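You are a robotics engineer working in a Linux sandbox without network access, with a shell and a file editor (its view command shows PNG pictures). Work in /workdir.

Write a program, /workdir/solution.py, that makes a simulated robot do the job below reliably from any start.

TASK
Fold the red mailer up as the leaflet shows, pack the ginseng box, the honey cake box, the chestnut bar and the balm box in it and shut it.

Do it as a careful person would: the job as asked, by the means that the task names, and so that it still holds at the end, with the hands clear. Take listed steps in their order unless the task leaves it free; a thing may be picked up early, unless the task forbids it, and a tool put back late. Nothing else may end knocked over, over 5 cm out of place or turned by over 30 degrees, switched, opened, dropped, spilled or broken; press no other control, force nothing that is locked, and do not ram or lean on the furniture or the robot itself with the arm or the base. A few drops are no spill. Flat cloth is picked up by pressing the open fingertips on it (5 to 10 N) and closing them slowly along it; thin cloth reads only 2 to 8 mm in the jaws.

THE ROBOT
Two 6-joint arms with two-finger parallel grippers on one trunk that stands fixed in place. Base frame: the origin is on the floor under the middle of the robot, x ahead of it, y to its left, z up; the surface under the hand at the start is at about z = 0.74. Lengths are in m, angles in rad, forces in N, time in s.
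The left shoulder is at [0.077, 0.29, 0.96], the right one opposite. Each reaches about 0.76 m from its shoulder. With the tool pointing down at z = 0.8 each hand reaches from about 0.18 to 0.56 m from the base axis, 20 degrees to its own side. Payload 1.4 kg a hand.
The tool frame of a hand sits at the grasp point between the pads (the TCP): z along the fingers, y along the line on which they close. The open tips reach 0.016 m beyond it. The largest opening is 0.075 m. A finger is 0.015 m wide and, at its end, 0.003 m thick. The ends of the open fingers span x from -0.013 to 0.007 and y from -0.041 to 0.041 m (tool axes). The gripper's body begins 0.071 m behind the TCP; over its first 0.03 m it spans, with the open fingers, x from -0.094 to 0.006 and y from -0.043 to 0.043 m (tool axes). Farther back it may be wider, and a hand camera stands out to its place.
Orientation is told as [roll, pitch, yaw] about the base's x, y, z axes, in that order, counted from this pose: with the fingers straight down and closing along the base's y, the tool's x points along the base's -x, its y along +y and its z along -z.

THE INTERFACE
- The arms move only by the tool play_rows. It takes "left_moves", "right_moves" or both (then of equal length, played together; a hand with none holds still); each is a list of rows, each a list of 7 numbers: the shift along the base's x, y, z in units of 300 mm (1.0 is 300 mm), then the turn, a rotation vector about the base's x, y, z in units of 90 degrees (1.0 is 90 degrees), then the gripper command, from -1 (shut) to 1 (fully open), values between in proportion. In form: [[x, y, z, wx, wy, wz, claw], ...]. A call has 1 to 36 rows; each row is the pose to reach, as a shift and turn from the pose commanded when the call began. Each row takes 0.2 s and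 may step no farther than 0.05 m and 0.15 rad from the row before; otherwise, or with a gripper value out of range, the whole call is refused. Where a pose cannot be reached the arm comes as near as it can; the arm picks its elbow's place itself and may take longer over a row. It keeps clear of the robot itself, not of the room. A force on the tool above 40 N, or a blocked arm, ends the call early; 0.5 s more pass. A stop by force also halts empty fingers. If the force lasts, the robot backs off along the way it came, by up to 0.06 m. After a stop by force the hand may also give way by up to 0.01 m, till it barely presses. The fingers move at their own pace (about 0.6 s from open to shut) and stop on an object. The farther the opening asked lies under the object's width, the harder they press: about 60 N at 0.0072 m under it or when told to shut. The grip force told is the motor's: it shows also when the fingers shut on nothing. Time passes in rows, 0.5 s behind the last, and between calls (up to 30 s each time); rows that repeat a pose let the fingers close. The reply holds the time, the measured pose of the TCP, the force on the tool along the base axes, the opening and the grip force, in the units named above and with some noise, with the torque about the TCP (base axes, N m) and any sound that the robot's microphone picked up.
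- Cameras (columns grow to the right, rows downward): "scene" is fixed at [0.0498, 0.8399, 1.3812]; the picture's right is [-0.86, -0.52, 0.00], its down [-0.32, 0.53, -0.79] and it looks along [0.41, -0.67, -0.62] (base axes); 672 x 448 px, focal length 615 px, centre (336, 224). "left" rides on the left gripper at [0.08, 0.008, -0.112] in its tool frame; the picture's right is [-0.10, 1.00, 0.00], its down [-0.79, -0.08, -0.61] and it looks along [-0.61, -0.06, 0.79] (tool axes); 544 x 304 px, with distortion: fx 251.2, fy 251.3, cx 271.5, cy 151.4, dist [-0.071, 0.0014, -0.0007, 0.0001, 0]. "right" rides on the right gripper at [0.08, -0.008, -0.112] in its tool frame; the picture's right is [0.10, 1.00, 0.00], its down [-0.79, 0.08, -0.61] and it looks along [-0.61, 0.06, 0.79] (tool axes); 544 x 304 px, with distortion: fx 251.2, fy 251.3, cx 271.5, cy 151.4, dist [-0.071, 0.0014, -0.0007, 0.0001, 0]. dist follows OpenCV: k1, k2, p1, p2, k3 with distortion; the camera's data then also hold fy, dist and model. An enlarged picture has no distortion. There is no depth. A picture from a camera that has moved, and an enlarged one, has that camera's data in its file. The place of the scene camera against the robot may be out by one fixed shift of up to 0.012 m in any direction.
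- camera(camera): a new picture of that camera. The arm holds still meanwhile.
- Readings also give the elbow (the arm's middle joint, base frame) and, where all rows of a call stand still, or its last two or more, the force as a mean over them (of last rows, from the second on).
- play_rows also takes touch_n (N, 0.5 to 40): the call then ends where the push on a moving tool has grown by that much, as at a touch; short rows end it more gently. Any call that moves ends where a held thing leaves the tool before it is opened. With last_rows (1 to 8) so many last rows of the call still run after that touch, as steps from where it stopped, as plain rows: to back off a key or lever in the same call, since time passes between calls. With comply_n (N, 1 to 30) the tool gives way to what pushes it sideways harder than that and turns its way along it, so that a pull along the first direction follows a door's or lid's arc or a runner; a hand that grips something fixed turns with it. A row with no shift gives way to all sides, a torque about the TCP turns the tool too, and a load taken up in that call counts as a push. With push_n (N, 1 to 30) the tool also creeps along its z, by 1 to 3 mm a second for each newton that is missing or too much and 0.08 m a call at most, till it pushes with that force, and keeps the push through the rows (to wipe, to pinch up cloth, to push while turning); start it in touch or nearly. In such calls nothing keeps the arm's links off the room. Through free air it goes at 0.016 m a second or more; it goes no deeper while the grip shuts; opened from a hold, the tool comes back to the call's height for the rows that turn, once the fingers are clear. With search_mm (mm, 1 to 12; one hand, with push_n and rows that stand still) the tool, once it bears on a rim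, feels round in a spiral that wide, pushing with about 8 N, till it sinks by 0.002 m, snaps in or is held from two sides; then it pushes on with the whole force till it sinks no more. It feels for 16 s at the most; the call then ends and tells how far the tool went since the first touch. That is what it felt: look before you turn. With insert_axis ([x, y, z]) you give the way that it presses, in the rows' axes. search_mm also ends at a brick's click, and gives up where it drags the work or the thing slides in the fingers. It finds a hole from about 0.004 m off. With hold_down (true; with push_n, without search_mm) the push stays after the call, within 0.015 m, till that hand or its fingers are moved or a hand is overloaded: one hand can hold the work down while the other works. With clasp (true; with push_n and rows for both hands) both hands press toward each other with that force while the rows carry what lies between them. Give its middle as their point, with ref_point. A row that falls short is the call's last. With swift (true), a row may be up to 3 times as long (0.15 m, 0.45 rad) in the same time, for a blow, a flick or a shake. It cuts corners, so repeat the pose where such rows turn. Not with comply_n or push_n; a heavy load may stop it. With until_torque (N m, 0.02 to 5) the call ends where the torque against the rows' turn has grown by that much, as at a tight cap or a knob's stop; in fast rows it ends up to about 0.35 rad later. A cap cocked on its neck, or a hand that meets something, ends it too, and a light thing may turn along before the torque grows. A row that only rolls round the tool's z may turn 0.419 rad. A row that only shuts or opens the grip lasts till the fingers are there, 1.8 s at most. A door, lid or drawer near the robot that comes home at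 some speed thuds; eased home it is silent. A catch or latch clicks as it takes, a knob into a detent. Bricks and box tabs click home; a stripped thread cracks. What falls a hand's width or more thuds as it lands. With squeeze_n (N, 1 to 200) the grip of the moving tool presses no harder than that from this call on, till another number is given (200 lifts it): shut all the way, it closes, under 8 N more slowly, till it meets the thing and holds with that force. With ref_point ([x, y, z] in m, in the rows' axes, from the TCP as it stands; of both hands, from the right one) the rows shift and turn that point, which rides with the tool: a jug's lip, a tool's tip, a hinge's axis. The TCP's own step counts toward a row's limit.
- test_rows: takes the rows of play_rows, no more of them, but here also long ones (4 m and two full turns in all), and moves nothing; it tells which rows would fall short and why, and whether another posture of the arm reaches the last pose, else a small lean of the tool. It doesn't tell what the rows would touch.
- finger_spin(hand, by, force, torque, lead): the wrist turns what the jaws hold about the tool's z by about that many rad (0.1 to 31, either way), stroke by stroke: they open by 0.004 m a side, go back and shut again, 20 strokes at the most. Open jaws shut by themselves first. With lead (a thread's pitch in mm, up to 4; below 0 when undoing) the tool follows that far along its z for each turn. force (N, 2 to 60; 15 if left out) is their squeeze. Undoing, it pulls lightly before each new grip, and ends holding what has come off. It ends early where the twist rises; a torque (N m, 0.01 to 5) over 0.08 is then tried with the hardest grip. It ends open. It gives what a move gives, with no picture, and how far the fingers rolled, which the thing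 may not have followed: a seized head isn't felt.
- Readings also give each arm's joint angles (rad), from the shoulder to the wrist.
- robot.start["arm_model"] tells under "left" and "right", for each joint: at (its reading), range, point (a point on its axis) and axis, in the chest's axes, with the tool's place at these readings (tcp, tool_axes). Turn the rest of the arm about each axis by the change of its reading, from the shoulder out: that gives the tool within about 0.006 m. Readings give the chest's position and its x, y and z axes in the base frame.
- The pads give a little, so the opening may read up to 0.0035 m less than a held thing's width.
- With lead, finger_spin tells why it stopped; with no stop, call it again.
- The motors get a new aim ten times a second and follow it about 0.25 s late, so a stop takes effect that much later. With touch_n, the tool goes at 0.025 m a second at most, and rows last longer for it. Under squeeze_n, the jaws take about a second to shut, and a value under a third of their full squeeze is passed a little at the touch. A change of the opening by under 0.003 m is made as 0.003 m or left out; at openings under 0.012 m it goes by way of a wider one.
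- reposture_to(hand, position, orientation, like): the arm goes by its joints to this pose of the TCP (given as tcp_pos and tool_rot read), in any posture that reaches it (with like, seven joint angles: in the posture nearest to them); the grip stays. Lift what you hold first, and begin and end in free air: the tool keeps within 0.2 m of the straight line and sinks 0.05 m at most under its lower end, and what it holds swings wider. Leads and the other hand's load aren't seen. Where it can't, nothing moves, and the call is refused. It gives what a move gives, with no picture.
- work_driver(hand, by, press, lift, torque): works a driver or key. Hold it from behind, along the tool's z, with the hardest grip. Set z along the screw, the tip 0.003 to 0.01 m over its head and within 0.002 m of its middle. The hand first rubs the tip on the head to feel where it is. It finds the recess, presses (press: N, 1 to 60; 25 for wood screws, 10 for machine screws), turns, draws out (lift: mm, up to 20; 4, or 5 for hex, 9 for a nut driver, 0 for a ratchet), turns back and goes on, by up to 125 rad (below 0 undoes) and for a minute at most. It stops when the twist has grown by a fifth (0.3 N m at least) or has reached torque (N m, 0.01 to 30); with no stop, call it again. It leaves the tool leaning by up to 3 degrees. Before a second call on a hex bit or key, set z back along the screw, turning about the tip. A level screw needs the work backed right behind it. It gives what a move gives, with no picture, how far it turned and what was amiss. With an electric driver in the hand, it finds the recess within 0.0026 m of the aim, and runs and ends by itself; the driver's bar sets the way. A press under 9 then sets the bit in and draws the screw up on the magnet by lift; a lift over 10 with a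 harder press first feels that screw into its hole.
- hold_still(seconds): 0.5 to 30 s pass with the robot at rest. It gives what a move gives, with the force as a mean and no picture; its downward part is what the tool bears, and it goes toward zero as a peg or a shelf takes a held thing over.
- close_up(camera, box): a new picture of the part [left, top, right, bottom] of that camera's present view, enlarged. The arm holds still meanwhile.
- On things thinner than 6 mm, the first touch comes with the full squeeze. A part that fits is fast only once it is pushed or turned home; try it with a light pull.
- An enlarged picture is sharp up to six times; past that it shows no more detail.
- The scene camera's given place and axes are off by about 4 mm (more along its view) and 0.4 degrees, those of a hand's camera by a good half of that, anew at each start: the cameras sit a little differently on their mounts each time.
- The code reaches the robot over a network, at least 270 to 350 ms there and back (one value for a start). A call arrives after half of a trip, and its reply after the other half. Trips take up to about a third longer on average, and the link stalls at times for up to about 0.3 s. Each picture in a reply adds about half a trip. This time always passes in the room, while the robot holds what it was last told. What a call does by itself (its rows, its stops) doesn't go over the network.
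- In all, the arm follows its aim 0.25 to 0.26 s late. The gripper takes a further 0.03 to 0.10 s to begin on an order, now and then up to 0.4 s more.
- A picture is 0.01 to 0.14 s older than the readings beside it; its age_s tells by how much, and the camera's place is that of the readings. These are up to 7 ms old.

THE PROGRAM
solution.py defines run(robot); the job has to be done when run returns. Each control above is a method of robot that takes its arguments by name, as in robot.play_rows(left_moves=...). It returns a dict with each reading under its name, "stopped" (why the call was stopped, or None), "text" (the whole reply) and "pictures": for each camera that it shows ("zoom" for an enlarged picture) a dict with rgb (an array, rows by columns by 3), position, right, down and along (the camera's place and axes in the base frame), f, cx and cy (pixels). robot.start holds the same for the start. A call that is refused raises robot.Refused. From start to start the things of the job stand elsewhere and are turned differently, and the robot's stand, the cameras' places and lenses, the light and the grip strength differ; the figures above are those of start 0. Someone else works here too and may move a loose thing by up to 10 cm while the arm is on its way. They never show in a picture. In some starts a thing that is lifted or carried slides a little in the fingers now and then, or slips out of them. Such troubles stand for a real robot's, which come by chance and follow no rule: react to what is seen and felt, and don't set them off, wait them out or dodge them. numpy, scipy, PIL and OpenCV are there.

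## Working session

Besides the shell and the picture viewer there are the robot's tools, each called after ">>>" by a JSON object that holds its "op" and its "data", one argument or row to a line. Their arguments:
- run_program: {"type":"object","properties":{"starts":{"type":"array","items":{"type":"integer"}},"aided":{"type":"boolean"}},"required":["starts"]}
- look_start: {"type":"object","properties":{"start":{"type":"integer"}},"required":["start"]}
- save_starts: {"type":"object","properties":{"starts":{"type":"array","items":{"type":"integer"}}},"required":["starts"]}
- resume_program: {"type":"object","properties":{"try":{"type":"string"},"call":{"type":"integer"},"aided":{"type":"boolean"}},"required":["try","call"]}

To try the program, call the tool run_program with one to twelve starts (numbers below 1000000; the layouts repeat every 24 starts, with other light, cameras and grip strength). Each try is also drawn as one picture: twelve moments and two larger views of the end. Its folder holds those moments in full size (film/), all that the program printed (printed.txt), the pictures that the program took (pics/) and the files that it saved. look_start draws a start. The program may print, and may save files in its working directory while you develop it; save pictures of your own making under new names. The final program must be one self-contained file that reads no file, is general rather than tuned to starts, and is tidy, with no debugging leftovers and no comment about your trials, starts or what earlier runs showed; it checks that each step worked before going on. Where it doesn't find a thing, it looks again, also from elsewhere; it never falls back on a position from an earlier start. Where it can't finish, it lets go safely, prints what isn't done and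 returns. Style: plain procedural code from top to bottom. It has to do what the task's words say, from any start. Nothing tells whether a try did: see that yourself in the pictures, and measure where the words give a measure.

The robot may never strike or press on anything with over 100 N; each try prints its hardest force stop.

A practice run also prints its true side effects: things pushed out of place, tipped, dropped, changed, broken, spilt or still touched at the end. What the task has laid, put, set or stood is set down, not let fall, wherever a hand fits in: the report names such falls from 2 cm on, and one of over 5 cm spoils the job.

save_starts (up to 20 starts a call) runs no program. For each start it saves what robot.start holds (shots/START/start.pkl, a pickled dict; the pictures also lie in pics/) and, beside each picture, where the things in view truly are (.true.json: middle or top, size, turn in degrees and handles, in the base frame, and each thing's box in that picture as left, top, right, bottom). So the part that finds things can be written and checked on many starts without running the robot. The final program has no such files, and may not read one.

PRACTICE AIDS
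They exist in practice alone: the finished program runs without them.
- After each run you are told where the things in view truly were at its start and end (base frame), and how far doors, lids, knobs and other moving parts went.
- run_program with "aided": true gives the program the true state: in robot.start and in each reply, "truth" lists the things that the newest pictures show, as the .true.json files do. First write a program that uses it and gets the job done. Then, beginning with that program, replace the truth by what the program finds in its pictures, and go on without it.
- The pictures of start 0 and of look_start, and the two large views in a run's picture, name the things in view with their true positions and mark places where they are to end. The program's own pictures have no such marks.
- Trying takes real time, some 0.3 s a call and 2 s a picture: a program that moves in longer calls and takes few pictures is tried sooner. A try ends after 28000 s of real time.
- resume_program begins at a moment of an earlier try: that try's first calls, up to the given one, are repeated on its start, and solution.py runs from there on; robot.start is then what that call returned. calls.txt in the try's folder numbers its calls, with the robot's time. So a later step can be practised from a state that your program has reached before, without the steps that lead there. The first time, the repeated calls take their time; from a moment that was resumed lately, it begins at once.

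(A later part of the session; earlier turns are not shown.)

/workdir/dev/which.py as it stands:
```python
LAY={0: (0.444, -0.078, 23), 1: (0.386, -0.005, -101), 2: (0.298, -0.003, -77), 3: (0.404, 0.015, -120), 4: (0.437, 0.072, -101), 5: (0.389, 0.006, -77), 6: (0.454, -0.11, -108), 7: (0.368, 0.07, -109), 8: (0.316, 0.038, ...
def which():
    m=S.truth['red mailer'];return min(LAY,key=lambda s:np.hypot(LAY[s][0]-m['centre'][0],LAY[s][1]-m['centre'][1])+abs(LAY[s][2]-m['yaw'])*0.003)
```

```bash
cd /workdir && ls && cat b.sh && wc -l src/*.py dev/*.py
```

```text
__pycache__
b.sh
dev
mk.sh
pics
runs
shots
solution.py
src
start0
tmp
#!/bin/bash
# build solution.py from src + harness + experiment, then dry-run it (always!)
cd /workdir; cat src/*.py dev/harness.py dev/which.py "$1" > solution.py; python3 -m py_compile solution.py && python3 dev/mock.py ${2:-0.415} ${3:--0.005} ${4:--101} 2>&1 | tail -${5:-25}
  280 src/10_lib.py
   44 src/15_model.py
  192 src/20_see.py
  317 src/30_fold.py
  117 dev/base.py
   23 dev/c1.py
    7 dev/coll.py
   19 dev/e1.py
    3 dev/e2.py
   39 dev/e3.py
   47 dev/e4.py
   54 dev/e5.py
    8 dev/e6.py
   22 dev/e7.py
   94 dev/geo.py
  101 dev/harness.py
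   24 dev/kin.py
   46 dev/mock.py
   12 dev/r1.py
   13 dev/r2.py
   19 dev/r3.py
   22 dev/r4.py
   17 dev/r5.py
    5 dev/r6.py
   17 dev/r7.py
    3 dev/which.py
 1545 total
```

```bash
cd /workdir && cat src/10_lib.py src/15_model.py
```

```text
import numpy as np
import cv2
from scipy.linalg import block_diag
from scipy.spatial.transform import Rotation

HANDS = ('left', 'right')
OTHER = {'left': 'right', 'right': 'left'}
SIDE = {'left': -1, 'right': 1}       # sign of u on each hand's side of the mailer
DOWN = np.diag([-1., 1., -1.])        # tool axes at roll = pitch = yaw = 0
UP = np.array([0., 0., 1.])
TABLE = 0.74
TIP = 0.016                           # fingertips beyond the TCP
PALM = -0.071                         # the gripper's body, behind it


class S:
    """What is known about the robot and the mailer at present."""
    robot = reply = None
    read, sent = {}, {}                       # (position, axes) by the motors: as measured and as commanded
    pos, rot, force, gap = {}, {}, {}, {}     # measured, with the arms' errors taken out
    aim = {}                                  # commanded (position, axes, opening), likewise
    errors = {'left': np.zeros(18), 'right': np.zeros(18), 'scene': np.zeros(6)}
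    doubt = None                              # root of the errors' covariance
    pressing = {}                             # for a hand that keeps up a push: its pose at rest and its aim
    origin = axes = None                      # the mailer's frame
    folds = {}                                # the angles of its panels, in degrees


class Failed(Exception):
    """A step that could not be brought to an end."""


def sin(degrees):
    return np.sin(np.radians(degrees))


def cos(degrees):
    return np.cos(np.radians(degrees))


def tan(degrees):
    return np.tan(np.radians(degrees))


def turn(vector):
    return cv2.Rodrigues(np.asarray(vector, float))[0]


def yawed(degrees):
    return turn([0, 0, np.radians(degrees)])


def rotvec(matrix):
    return Rotation.from_matrix(matrix).as_rotvec()


def unit(vector):
    return np.asarray(vector, float) / np.linalg.norm(vector)


# ---------------------------------------------------------------- the arms

def joint_lines(hand, position, axes):
    """A point on each joint's axis and its direction, from the shoulder out, for a pose of the tool."""
    foot, wrist = np.array([0.06, -0.3 * SIDE[hand], 0.96]), position - axes @ (0.0439, 0, 0.1663)
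    ahead = unit((wrist - foot) * (1, 1, 0))
    across = np.array([-ahead[1], ahead[0], 0])
    link = unit(axes[:, 2] - across * (across @ axes[:, 2]))
    shoulder, pitch = foot + 0.02 * ahead, wrist - 0.074 * link
    span = np.linalg.norm(pitch - shoulder)
    rise = np.arccos(min(1, (0.264 ** 2 + span ** 2 - 0.2522 ** 2) / (2 * 0.264 * span)))
    elbow = shoulder + turn(-rise * across) @ (pitch - shoulder) * 0.264 / span
    return [(foot, UP), (shoulder, across), (elbow, across), (pitch, across), (wrist, np.cross(link, across)), (wrist, axes[:, 2])]


MIDDLE = {hand: np.array([0.35, -0.15 * SIDE[hand], 0.85]) for hand in HANDS}
MIDDLE_LINES = {hand: joint_lines(hand, MIDDLE[hand], DOWN) for hand in HANDS}


def true_pose(hand, position, axes, errors=None, lines=None):
    """Where the tool is when the motors read a pose. The errors are the joints' offsets, a turn and a shift of the arm."""
    errors, middle = S.errors[hand] if errors is None else errors, MIDDLE[hand]
    lines = lines or joint_lines(hand, position, axes)
    for i in reversed(range(6)):
        (pivot, axis), (middle_pivot, middle_axis) = lines[i], MIDDLE_LINES[hand][i]
        spin = turn(axis * errors[i])
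        position, axes = pivot + spin @ (position - pivot), spin @ axes
        middle = middle_pivot + turn(middle_axis * errors[i]) @ (middle - middle_pivot)
    spin = turn(errors[6:9])
    return MIDDLE[hand] + errors[9:12] + spin @ (position - middle), spin @ axes


def motor_pose(hand, position, axes):
    """What the motors have to read for the tool to be in a pose."""
    guess = position, axes
    for _ in range(3):
        reached = true_pose(hand, *guess)
        guess = guess[0] + position - reached[0], guess[1] @ reached[1].T @ axes
    return guess[0], turn(rotvec(guess[1]))


# ---------------------------------------------------------------- moving

def note(reply):
    S.reply = reply
    for hand in HANDS:
        if hand + '_tcp_pos' in reply:
            S.read[hand] = np.array(reply[hand + '_tcp_pos']), Rotation.from_euler('xyz', reply[hand + '_tool_rot']).as_matrix() @ DOWN
            S.pos[hand], S.rot[hand] = true_pose(hand, *S.read[hand])
            S.force[hand] = np.array(reply[hand + '_ft_force'])
            S.gap[hand] = reply[hand + '_opening'] * 1000
    return reply


def aim_here(hand):
    S.sent[hand], S.aim[hand] = S.read[hand], (S.pos[hand], S.rot[hand], S.aim[hand][2])


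def make_rows(paths, step, swing):
    """Cuts the hands' waypoints into equally many short steps."""
    rows = {hand: [S.aim[hand]] for hand in paths}
    for i in range(max(map(len, paths.values()))):
        legs, count = {}, 1
        for hand, path in paths.items():
            start = rows[hand][-1]
            goal = [a if b is None else b for a, b in zip(start, path[min(i, len(path) - 1)])]
            shift, spin = goal[0] - start[0], rotvec(goal[1] @ start[1].T)
            legs[hand] = start, shift, spin, goal[2] - start[2]
            count = max(count, int(np.ceil(max(np.linalg.norm(shift) * 1000 / step, np.linalg.norm(spin) / swing))))
        for hand, (start, shift, spin, widen) in legs.items():
            for s in np.arange(1, count + 1) / count:
                rows[hand].append((start[0] + shift * s, turn(spin * s) @ start[1], start[2] + widen * s))
    return {hand: poses[1:] for hand, poses in rows.items()}


def move(step=45, swing=0.13, rest=0, **options):
    """Plays the waypoints given as left=[...] and right=[...]; False if the call ended early."""
    rows = make_rows({hand: options.pop(hand) for hand in HANDS if hand in options}, step, swing)
    rows = {hand: poses + poses[-1:] * rest for hand, poses in rows.items()}
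    orders = {hand: [(*motor_pose(hand, p, axes), gap) for p, axes, gap in poses] for hand, poses in rows.items()}
    done, total = 0, len(next(iter(rows.values())))
    while done < total:
        count = min(36, total - done)
        for hand, poses in orders.items():
            turns = [np.linalg.norm(rotvec(axes @ S.sent[hand][1].T)) for _, axes, _ in poses[done:done + count]]
            count = next((i for i, angle in enumerate(turns) if angle > 2.9), count)
        moves = {hand + '_moves': [[*((p - S.sent[hand][0]) / 0.3).tolist(),
                                    *(rotvec(axes @ S.sent[hand][1].T) / (np.pi / 2)).tolist(),
                                    float(np.clip(gap / 37.5 - 1, -1, 1))]
                                   for p, axes, gap in poses[done:done + count]] for hand, poses in orders.items()}
        reply = note(S.robot.play_rows(**moves, **options))
        done += count
        early = bool(reply['stopped']) or 'out of reach' in reply['text']
        for hand, poses in rows.items():
            S.aim[hand], S.sent[hand] = poses[done - 1], orders[hand][done - 1][:2]
            S.pressing.pop(hand, None)
        if early:
            for hand in HANDS if reply['stopped'] else rows:
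                aim_here(hand)
            if reply['stopped'] and 'touch_n' in options and S.pressing:
                pressing = dict(S.pressing)
                move(**{hand: [aim] for hand, (_, aim) in pressing.items()}, step=10)
                S.pressing = pressing
            return False
    return True


def go(hand, *path, **options):
    return move(**{hand: list(path)}, **options)


def wait(seconds):
    note(S.robot.hold_still(seconds=seconds))


def jaws(hand, gap, **options):
    return go(hand, (None, None, gap), **options)


# ---------------------------------------------------------------- the mailer's frame
# Millimetres from the middle of the base: u to the right, v toward the lid, z up from the table.

def set_frame(x, y, yaw):
    S.origin, S.axes = np.array([x, y, TABLE]), yawed(yaw)


def frame():
    return np.array([*S.origin[:2], np.degrees(np.arctan2(S.axes[1, 0], S.axes[0, 0]))])


def world(points):
    return S.origin + np.asarray(points, float) @ S.axes.T / 1000


def local(position):
    return (position - S.origin) @ S.axes * 1000


def tool(along, edge):
    """Tool axes with the fingers along one direction and their straight edge toward another."""
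    z = unit(along)
    x = unit(np.asarray(edge, float) - z * (z @ edge))
    return S.axes @ np.stack([x, np.cross(z, x), z], 1)


def leaning(hand, out=0, back=0, roll=0):
    """Tool axes that lean toward the hand's own side and toward the robot, by degrees.

    At roll 0 the fingers' straight edge faces the robot and the jaws shut along u; at 90 it faces the hand's own side.
    """
    return tool((-SIDE[hand] * tan(out), tan(back), -1), (SIDE[hand] * sin(roll), -cos(roll), 0))


def at(point, axes, gap=None, finger=0):
    """The waypoint that has the middle between the fingertips (or, with finger = +-1, one of them) at a point."""
    aside = finger * gap / 2000 if finger else 0
    return world(point) - TIP * axes[:, 2] - aside * axes[:, 1], axes, gap


def strained(hand, waypoint, force, where=TIP):
    """The aim that makes the soft wrist exert a force (N, mailer's axes) while it stands at a waypoint."""
    position, axes, gap = waypoint
    force, end = S.axes @ force, position + where * axes[:, 2]
    lines = joint_lines(hand, position, axes)
    for (pivot, axis), stiffness in ((lines[4], 15), (lines[3], 14)):
        spin = turn(axis * (axis @ np.cross(end - pivot, force)) / stiffness)
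        position, axes = pivot + spin @ (position - pivot), spin @ axes
    return position + force / 2200, axes, gap


def by(shift, hand, gap=None):
    """The waypoint that lies a shift away from the hand's present aim."""
    return S.aim[hand][0] + S.axes @ np.asarray(shift, float) / 1000, None, gap


def tip(hand, finger=0):
    return local(S.pos[hand] + S.rot[hand] @ (0, finger * S.gap[hand] / 2000, TIP))


def lag(hand):
    """How far the fingertips stay behind their aim."""
    return local(S.aim[hand][0] + TIP * S.aim[hand][1][:, 2]) - tip(hand)


def follow(hand, waypoints, most=45, **options):
    """Takes the fingertips through waypoints against a load, aiming beyond each by what the soft wrist gives way."""
    beyond = lag(hand) * (1, 1, 0)
    for position, axes, gap in waypoints:
        if not go(hand, (position + S.axes @ beyond / 1000, axes, gap), **options):
            return False
        beyond = lag(hand) * (1, 1, 0)
        beyond *= min(1, most / (np.linalg.norm(beyond) + 1e-9))
    return True


def touch_down(hand, newtons=3, depth=-16, finger=0):
    """Lowers the hand till it touches; gives the height of the fingertips there."""
    go(hand, by((0, 0, depth - tip(hand, finger)[2]), hand), step=5, touch_n=newtons)
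    return tip(hand, finger)[2]


def push(hand, force, rounds=2, where=TIP):
    """Presses on what the hand touches (N, mailer's axes), and keeps pressing till the hand is moved."""
    at_rest, asked = (S.pos[hand], S.rot[hand], None), np.array(force, float)
    for _ in range(rounds):
        go(hand, strained(hand, at_rest, asked, where), step=10, rest=1)
        missing = force + S.axes.T @ S.force[hand]
        if np.linalg.norm(missing) < 4:
            break
        asked += 0.8 * missing
    S.pressing[hand] = at_rest, S.aim[hand]


def lift_off(*hands, height=45):
    """Ends a press without dragging what was pressed, and rises."""
    paths = {}
    for hand in hands:
        position, axes = S.pos[hand], S.rot[hand]
        paths[hand] = [(position + (0, 0, up / 1000), axes, None) for up in (2, 5, height)]
    move(**paths)


# ---------------------------------------------------------------- the mailer's shape

def both_halves(outline):
    return outline + [(-u, v) for u, v in outline[::-1]]


# name: (parent, a point of its crease, the way in which it leaves the crease, outline), all on the flat blank
PANELS = {
    'base': (None, None, None, both_halves([(108.3, -66.5), (108.3, 66.5)])),
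    'front': ('base', (0, -66.5), (0, -1), both_halves([(0.1, -119), (6.5, -121), (10, -124.5), (12, -129.8), (105.5, -129.8), (105.5, -66.5)])),
    'back': ('base', (0, 66.5), (0, 1), both_halves([(105.5, 66.5), (105.5, 129.5)])),
    'lid': ('back', (0, 129.5), (0, 1), both_halves([(99.3, 129.5), (99.3, 259)])),
    'flap': ('lid', (0, 259), (0, 1), both_halves([(93.5, 259), (93.5, 297), (91.5, 304), (88, 309.5), (81, 314), (74, 315.8)])),
}
for side, s in SIDE.items():
    ear = [(105, 70.3), (165, 70.3), (168.7, 74), (168.7, 112), (144.5, 124.8), (105, 127.5)]
    for name, parent, crease, outline in (
            ('front ear', 'front', 105, [(u, -v) for u, v in ear]),
            ('back ear', 'back', 105, ear),
            ('wing', 'lid', 97.5, [(97.5, 132), (109, 134), (116, 137.7), (123, 143.4), (135.5, 157.7), (149.3, 181),
                                   (152.4, 188.4), (152.4, 233.3), (97.5, 254)]),
            ('outer', 'base', 108.3, [(108.3, -68.3), (171.3, -68.3), (171.3, 68.3), (108.3, 68.3)]),
            ('top', side + ' outer', 171.3, [(171.3, -66), (178.1, -64), (178.1, 64), (171.3, 66)]),
            ('inner', side + ' top', 178.1, [(178.1, -64), (241, -61), (241, 61), (178.1, 64)])):
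        PANELS[f'{side} {name}'] = parent, (s * crease, 0), (s, 0), [(s * u, v) for u, v in outline]


def panel_poses(folds):
    """The turn and shift that take each panel from the flat blank to its place, for fold angles in degrees."""
    poses = {'base': (np.eye(3), np.zeros(3))}
    for name, (parent, crease, way, _) in PANELS.items():
        if parent:
            axes, shift = poses[parent]
            spin, pivot = turn(np.cross((*way, 0), (0, 0, np.radians(folds.get(name, 0))))), np.array([*crease, 1.5])
            poses[name] = axes @ spin, shift + axes @ (pivot - spin @ pivot)
    return poses


def outlines(folds):
    """The corners of every panel in the mailer's frame."""
    return {name: np.array([(u, v, 1.5) for u, v in PANELS[name][3]]) @ axes.T + shift
            for name, (axes, shift) in panel_poses(folds).items()}
```

```bash
cd /workdir && cat src/30_fold.py dev/r7.py
```

```text
# ---------------------------------------------------------------- folding

def park(hand, gap=None):
    """The waypoint at which a hand is out of the way on its own side."""
    return np.array([0.30, -0.36 * SIDE[hand], 0.98]), DOWN, gap


def survey():
    """Pictures of the flat blank from many postures of both hands, and what they tell about the arms."""
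    place, views = frame(), []
    set_frame(0.38, np.clip(place[1], -0.06, 0.03), -90)
    for u, v, z, *lean in ((130, -40, 170, 0, 0, 0), (130, -15, 80, 0, 25, 0), (130, -68, 80, 21, 0, 90),
                           (130, 20, 80, 40, 30, 92), (200, -40, 80, 48, 10, 0), (160, -60, 80, 22, 8, -70)):
        move(**{hand: [at((SIDE[hand] * u, v, z), leaning(hand, *lean), 75)] for hand in HANDS}, rest=2)
        views += [picture(hand) for hand in HANDS]
    move(**{hand: [park(hand)] for hand in HANDS}, rest=2)
    views += [picture(camera) for camera in ('scene',) + HANDS]
    set_frame(*place)
    return calibrate(views)


def drag_to(x, y, yaw):
    """Slides the flat blank to a new place under the fingertips of both hands."""
    spots = {hand: np.array([SIDE[hand] * 140, 0]) for hand in HANDS}
    axes = {hand: tool((-0.15 * SIDE[hand], 0, -1), (0, -1, 0)) for hand in HANDS}
    move(**{hand: [at((*spots[hand], 60), axes[hand], 0), at((*spots[hand], 14), axes[hand])] for hand in HANDS})
    level = {hand: touch_down(hand) - 2 for hand in HANDS}
    start = np.array([*S.origin[:2], np.degrees(np.arctan2(S.axes[1, 0], S.axes[0, 0]))])
    paths = {hand: [] for hand in HANDS}
    for s in (0, 0, 0, 0.2, 0.4, 0.6, 0.8, 1):
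        set_frame(*(start + s * ((x, y, yaw) - start)))
        for hand in HANDS:
            paths[hand].append(at((*spots[hand], level[hand]), axes[hand]))
    press = dict(step=6, push_n=7, insert_axis=[0, 0, -1])
    move(**paths, **press)
    dbg('dragged', *HANDS)
    for _ in range(2):
        short = {hand: np.append(spots[hand] - tip(hand)[:2], 0) for hand in HANDS}
        if max(map(np.linalg.norm, short.values())) > 4:
            move(**{hand: [by(1.1 * short[hand], hand)] for hand in HANDS}, **press)
            dbg('more', *HANDS)
    lift_off(*HANDS)


def press_on(hand, spot, axes, newtons=20, approach=50):
    go(hand, at((*spot, approach), axes, 0), at((*spot, 16), axes))
    touch_down(hand)
    push(hand, (0, 0, -newtons))


def prise_up_front():
    """Holds the back wall down and lifts the front edge by friction, till the blank stays bent at the back crease."""
    u, spot, radius = -50, (30, 114), 196
    hook, hold = leaning('left', 0, -1, 90), leaning('right', 24, -12, -70)
    move(left=[at((u, -150, 45), hook, 0), at((u, -143, 16), hook)],
         right=[at((*spot, 45), hold, 0), at((*spot, 16), hold)])
    touch_down('right')
    level = touch_down('left', 2.5)
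    go('left', by((0, 0, -7), 'left'))
    push('right', (0, 0, -9))
    dbg('pushing', 'right')
    go('right', by((0, -42, 0), 'right'), step=5, rest=1)
    dbg('dragged', 'right')
    push('right', (0, -4, -23))
    S.origin = world((0, tip('left')[1] + 132.5, 0))
    dbg('held', *HANDS)

    def arc(angle, along, axes, gap=0, ahead=0, sink=0):
        across = 1.4 * min(angle / 12, 1)
        force = (0, along * cos(angle) + across * sin(angle), across * cos(angle) - along * sin(angle))
        point = (u, 63.5 - (radius - ahead) * cos(angle), level - sink + (radius - ahead) * sin(angle))
        return strained('left', at(point, axes, gap, -1), force)

    go('left', arc(0, 8, hook, sink=7), step=12)
    go('left', *[arc(angle, 8, leaning('left', 0, -1 - angle / 2, 90)) for angle in (2, 4, 7, 10, 14, 17, 20)], step=6, rest=10)
    dbg('20', 'left')
    go('left', arc(10, 7, leaning('left', 0, -5, 90)), arc(3, 5, hook), arc(3, 0, hook, ahead=-15), step=12)
    dbg('down', 'left')

    scoop = leaning('left', 0, 24, 90)
    go('left', at((u, -146, 40), scoop, 20, -1), at((u, -140, 14), scoop, 75, -1))
    level = touch_down('left', 2.5, finger=-1)
    go('left', arc(0, 5, scoop, 75, sink=-1), step=12, rest=1)
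    dbg('scoop', 'left')
    go('left', *[arc(angle, 5, scoop, 75) for angle in (1, 2, 4, 7, 10)], step=6)
    dbg('10', 'left')
    go('left', *[arc(angle, 3, scoop, 75, ahead=4 + angle / 5) for angle in (20, 30, 40, 50, 60, 70, 78, 85)], step=12)
    dbg('85', *HANDS)
    wait(10)
    go('left', *[arc(angle, 0, scoop, 75, ahead=22) for angle in (72, 60, 48)], step=20)
    dbg('48', 'left')
    go('left', arc(48, 0, scoop, 35, ahead=22), arc(48, 0, scoop, 0, ahead=22), step=8, rest=3)
    dbg('pinched', 'left')
    lift_off('right', height=60)


def raise_front():
    """Stands the pinched front wall up and folds it on, so that it springs back upright."""
    u, upright = -50, leaning('left', 6, 0, 90)
    set_frame(0.378, S.origin[1], -100)
    go('left', at((u, -55, 95), leaning('left', 3, 12, 90)), at((u, -66.5, 60), upright), step=15)
    dbg('upright', 'left')
    grip = touch_down('left', 4, depth=10)
    S.origin = world((0, tip('left')[1] + 66.5, 0))
    dbg('touched', 'left')
    press_on('right', (80, 22), leaning('right', 32, 0, 10))

    def arc(angle, gap, radius=47):
        point = (u, -66.5 - radius * cos(angle) - 1.5 * sin(angle), 1.5 + radius * sin(angle) - 1.5 * cos(angle))
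        return at(point, upright, gap, -1)

    go('left', strained('left', arc(90, 12, grip), (0, 3, 0)), rest=1)
    dbg('opened', 'left')
    follow('left', [arc(92, 30), *[arc(angle, 55) for angle in (98, 106, 114, 122, 129, 135, 135)]], step=12)
    dbg('135', 'left')
    push('left', (0, 3, -13), rounds=3)
    wait(20)
    dbg('flat', *HANDS)
    lift_off('left', height=12)
    go('left', at((u, -70, 52), upright, 55, -1), at((u, -66.5, 52), upright), at((u, -66.5, 100), upright), step=20)
    dbg('front', 'left')


def raise_back():
    """Turns the lid over like a page, so that the back wall springs back upright."""

    def page(angle, radius, u=78, out=50, behind=8):
        point = (u, 66.5 + radius * cos(angle) + behind * sin(angle), radius * sin(angle) - behind * cos(angle))
        return at(point, leaning('right', out, 0, 0))

    press_on('left', (-165, -25), leaning('left', 20, 0, -55), 20, approach=100)
    lift_off('right', height=60)
    S.folds.update(front=82, back=40)
    locate('front', 'back')
    dbg('holding', 'left')
    go('right', at((200, 90, 110), page(0, 0, out=56)[1], 0), page(15, 130, 200, 56))
    go('right', page(13, 130, out=56), step=25)
    dbg('under', 'right')
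    go('right', page(25, 148, out=56), page(40, 160, out=56), page(55, 160, out=56), step=20)
    dbg('55', 'right')
    go('right', page(70, 150, out=54), page(85, 135), step=20)
    dbg('85', 'right')
    go('right', page(100, 125), page(116, 115), page(128, 105), step=20)
    dbg('pass2', 'right')
    follow('right', [page(132, 88), page(135, 72), page(137, 62), page(137, 62)], step=20)
    dbg('hinge', 'right')
    push('right', (0, -3, -11), rounds=3)
    wait(20)
    dbg('pressed', *HANDS)
    lift_off('right', height=12)
    go('right', *[page(angle, 100, 85) for angle in (125, 110, 95, 78)], page(72, 115, 190), step=25)
    dbg('rest2', 'right')
    lift_off('left', height=100)
    go('right', at((200, 0, 160), page(0, 0)[1]))
    S.folds.update(back=82)


def tuck_ears(hand):
    """Sweeps both ears on one side round with a fingertip, so far that they spring back square to their walls."""
    side, holder = SIDE[hand], OTHER[hand]
    # For each angle of an ear, how the hand leans so that only the fingertip touches it.
    leans = {1: {-30: (60, 2, 20), 0: (62, -8, 20), 30: (63, -6, 20), 55: (59, 18, 20), 80: (58, 30, 24), 95: (47, 28, 68), 110: (39, 26, 98), 160: (40, 32, 92)},
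             -1: {0: (18, 13, -70), 35: (22, 8, -70), 70: (25, 3, -70), 130: (25, -4, -70), 160: (25, -12, -70)}}

    def sweep(end, angle, radius=46, z=21, behind=7):
        point = (side * (105 + radius * cos(angle) + behind * sin(angle)),
                 end * (67.5 - radius * sin(angle) + behind * cos(angle)), z)
        lean = [np.interp(angle, list(leans[end]), values) for values in zip(*leans[end].values())]
        return at(point, leaning(hand, *lean), 0)

    go(hand, at((side * 205, 0, 110), sweep(1, 35)[1], 0))
    press_on(holder, (-side * 55, -5), leaning(holder, 20, 12, 90), approach=110)
    locate('front', 'back')
    low = sweep(1, -30)[1]
    go(hand, at((side * 210, 60, 70), low), at((side * 195, 106, 30), low), at((side * 152, 107, 22), low), step=30)
    for end in (1, -1):
        dbg('behind', hand)
        go(hand, *[sweep(end, angle) for angle in (0, 15, 30, 43, 55, 68, 80, 95, 110, 122)], step=10)
        dbg('120', hand)
        follow(hand, [sweep(end, angle) for angle in (140, 155, 158)], step=10)
        dbg('ear', hand)
        wait(8)
        go(hand, *[sweep(end, angle) for angle in (135, 110, 95, 80, 62)], step=20)
        dbg('rest', hand)
        if end == 1:
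            go(hand, sweep(1, 55, z=80), sweep(-1, 30, z=95), sweep(-1, -40, z=85), sweep(-1, -40), step=30)
    go(hand, by((0, 0, 80), hand))
    lift_off(holder, height=110)
    S.folds.update({hand + ' front ear': 90, hand + ' back ear': 88, 'front': 77})
    locate('front', 'back', hand + ' front ear', hand + ' back ear')


def front_grip(hand, z, gap=None):
    return at((SIDE[hand] * 62, -68, z), leaning(hand, 21, 0, 90), gap)


def pinch_front(hand):
    go(hand, front_grip(hand, 115, 50))
    go(hand, front_grip(hand, 42), step=25)
    jaws(hand, 0, rest=1)


def let_go_front(hand):
    go(hand, (S.pos[hand], S.rot[hand], None), (None, None, 30), rest=1)
    go(hand, by((0, 0, 75), hand))


def shift_box(hand, x, y, yaw):
    """Slides the mailer to another place by its front wall."""
    pinch_front(hand)
    set_frame(x, y, yaw)
    go(hand, front_grip(hand, 44), step=15, swing=0.08, rest=1)
    let_go_front(hand)


def raised(hand, angle, radius=110, behind=6):
    """The waypoint from which a fingertip props a side panel at an angle."""
    point = (SIDE[hand] * (108.3 + radius * cos(angle) + behind * sin(angle)), min(-15, angle - 45), radius * sin(angle) - behind * cos(angle))
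    return at(point, leaning(hand, 50 - angle / 4, 10 + angle / 6, 0), 0)


def raise_side(hand):
    """Tilts the mailer by its front wall, slips a fingertip under one side panel and folds the panel up."""
    side, holder, scoop = SIDE[hand], OTHER[hand], leaning(hand, 50, 10, 0)
    go(hand, at((side * 262, -45, 110), scoop, 0))
    pinch_front(holder)
    dbg('pinched', holder)
    go(holder, front_grip(holder, 98), step=15)
    go(hand, at((side * 262, -45, 16), scoop), at((side * 222, -45, 11), scoop), step=25)
    dbg('under', *HANDS)
    go(holder, front_grip(holder, 48), step=15)
    touch_down(holder, 4, depth=20)
    push(holder, (0, 0, -14))
    dbg('down', *HANDS)
    go(hand, *[raised(hand, angle) for angle in (15, 30, 45, 60, 75, 88)], step=15)
    dbg('raised', hand)


def leave_side(hand):
    go(hand, raised(hand, 60), raised(hand, 30, 120), step=30)
    let_go_front(OTHER[hand])
    S.folds.update({hand + ' outer': 38, hand + ' top': 4, hand + ' inner': 3, 'front': 83})
    locate('back', hand + ' outer')
    go(hand, raised(hand, 25, 160), raised(hand, 50, 170))


def right_back_wall(hand):
    """Nudges the lid forward by its wing, till the back ears stand on the base."""
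    side, axes = SIDE[hand], leaning(hand, 50, 12, 0)
    go(hand, *[at((side * u, v, 130), axes) for u, v in ((205, 40), (185, 122), (138, 122))])
    go(hand, at((side * 138, 67, 130), axes), step=12, rest=8)
    dbg('nudged', hand)
    go(hand, at((side * 138, 100, 130), axes), step=10)
    go(hand, at((side * 190, 100, 130), axes), at((side * 225, 20, 130), axes))
    dbg('left alone', hand)


def take_up_side(hand):
    go(hand, raised(hand, 22, 160), raised(hand, 22))
    go(hand, *[raised(hand, angle) for angle in (45, 60, 75, 88)], step=20)
    dbg('raised', *HANDS)


def roll_side(hand):
    """Rolls the inner half of a propped side wall over the ears and presses its tabs into their slots."""
    side, holder = SIDE[hand], OTHER[hand]

    def rolled(angle, out, gap=75, radius=46, behind=6):
        point = (side * (108.3 - radius * sin(angle) + behind * cos(angle)), -12, 64.5 + radius * cos(angle) + behind * sin(angle))
        return at(point, leaning(hand, out, 25, 0), gap, side)

    def astride(inner, gap, z, v=-12, back=25):
        return at((side * (inner + gap / 2), v, z), leaning(hand, 0, back, 0), gap)

    def home():
        return mocked() or abs(now(hand + ' inner wall') - 90) + abs(now(hand + ' wall top') - 90) < 15

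    go(hand, rolled(3, 24, 0), *[rolled(3, 22, gap) for gap in (15, 30, 45, 60, 75)], step=12)
    if not go(hand, *[rolled(angle, 22 - angle / 4) for angle in (12, 30, 50, 68, 82)], step=12): raise Failed
    dbg('rolled', *HANDS)
    if not go(hand, astride(62, 75, 60), astride(64, 75, 46), step=6, rest=1): raise Failed
    dbg('over', hand)
    if not go(hand, astride(66, 60, 44), astride(68, 46, 40), astride(74, 39, 32), step=4, rest=1): raise Failed
    dbg('half', hand)
    go(hand, astride(78, 35, 24), astride(80, 33, 18), step=6, rest=1)
    dbg('deep', hand)
    go(hand, astride(84, 29, 20, 5, 38), astride(86, 27, 30, 28, 53), step=8, rest=1)
    dbg('leant', hand)
    for gap in (20, 15, 11):
        go(hand, astride(110.5 - gap, gap, 30, 28, 53), rest=2)
        dbg(f'gap{gap}', hand)
    snap('narrow', (side * 90, 0, 30), 0.22)
    for gap in (11, 14, 0):
        go(hand, (None, None, gap), rest=2)
        go(hand, by((0, 0, -22), hand), step=3, touch_n=6)
        dbg('touched', hand)
        rest = S.pos[hand], S.rot[hand], None
        for newtons in (12, 22, 32, 42):
            if not go(hand, strained(hand, rest, (0, 0, -newtons), PALM), step=10, rest=1): break
            dbg(f'pressed{newtons}', hand)
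            if S.force[hand][2] > 28: break
        snap('pressed', (side * 90, 0, 30), 0.22)
        go(hand, astride(110.5 - max(gap, 11), max(gap, 11), 32, 28, 53), step=5, rest=1)
        dbg('eased', hand)
        go(hand, astride(88, 27, 32, 28, 53), rest=2)
        dbg('opened', hand)
        if home():
            break
        go(hand, astride(99.5, 11, 30, 28, 53), rest=2)
    go(hand, astride(88, 34, 34, 28, 53), astride(88, 34, 100, 20, 45), step=25)
    dbg('off', hand)
    let_go_front(holder)
    S.folds.update({hand + ' outer': 90, hand + ' top': 90, hand + ' inner': 90, 'front': 86, 'back': 86})
    locate('back', hand + ' outer')
    return home()
def run(robot):
    start(robot);true_frame();survey();dbg('survey')
    prise_up_front();raise_front()
    if not mocked() and now('front wall')<45: return
    raise_back();dbg('walls')
    locate('front','back')
    shift_box('left',.376,-.01,-88);dbg('shifted')
    tuck_ears('left');tuck_ears('right');dbg('ears')
    if not mocked() and min(now(h+e) for h in HANDS for e in (' back ear',' front ear'))<70: return
    raise_side('right');leave_side('right');raise_side('left')
    try:
        go('left', raised('left', 60), raised('left', 30, 120), raised('left', 25, 160), raised('left', 50, 170), step=30)
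        right_back_wall('left');take_up_side('left')
        if not roll_side('left'): return
        go('right',at((225,0,130),leaning('right',50,12,0),0));pinch_front('left');touch_down('left', 4, depth=20);push('left', (0, 0, -14))
        right_back_wall('right');take_up_side('right');roll_side('right');snap('right',(0,0,40),.4);dbg('right')
    except Failed: dbg('FAILED',*HANDS);locate()
```

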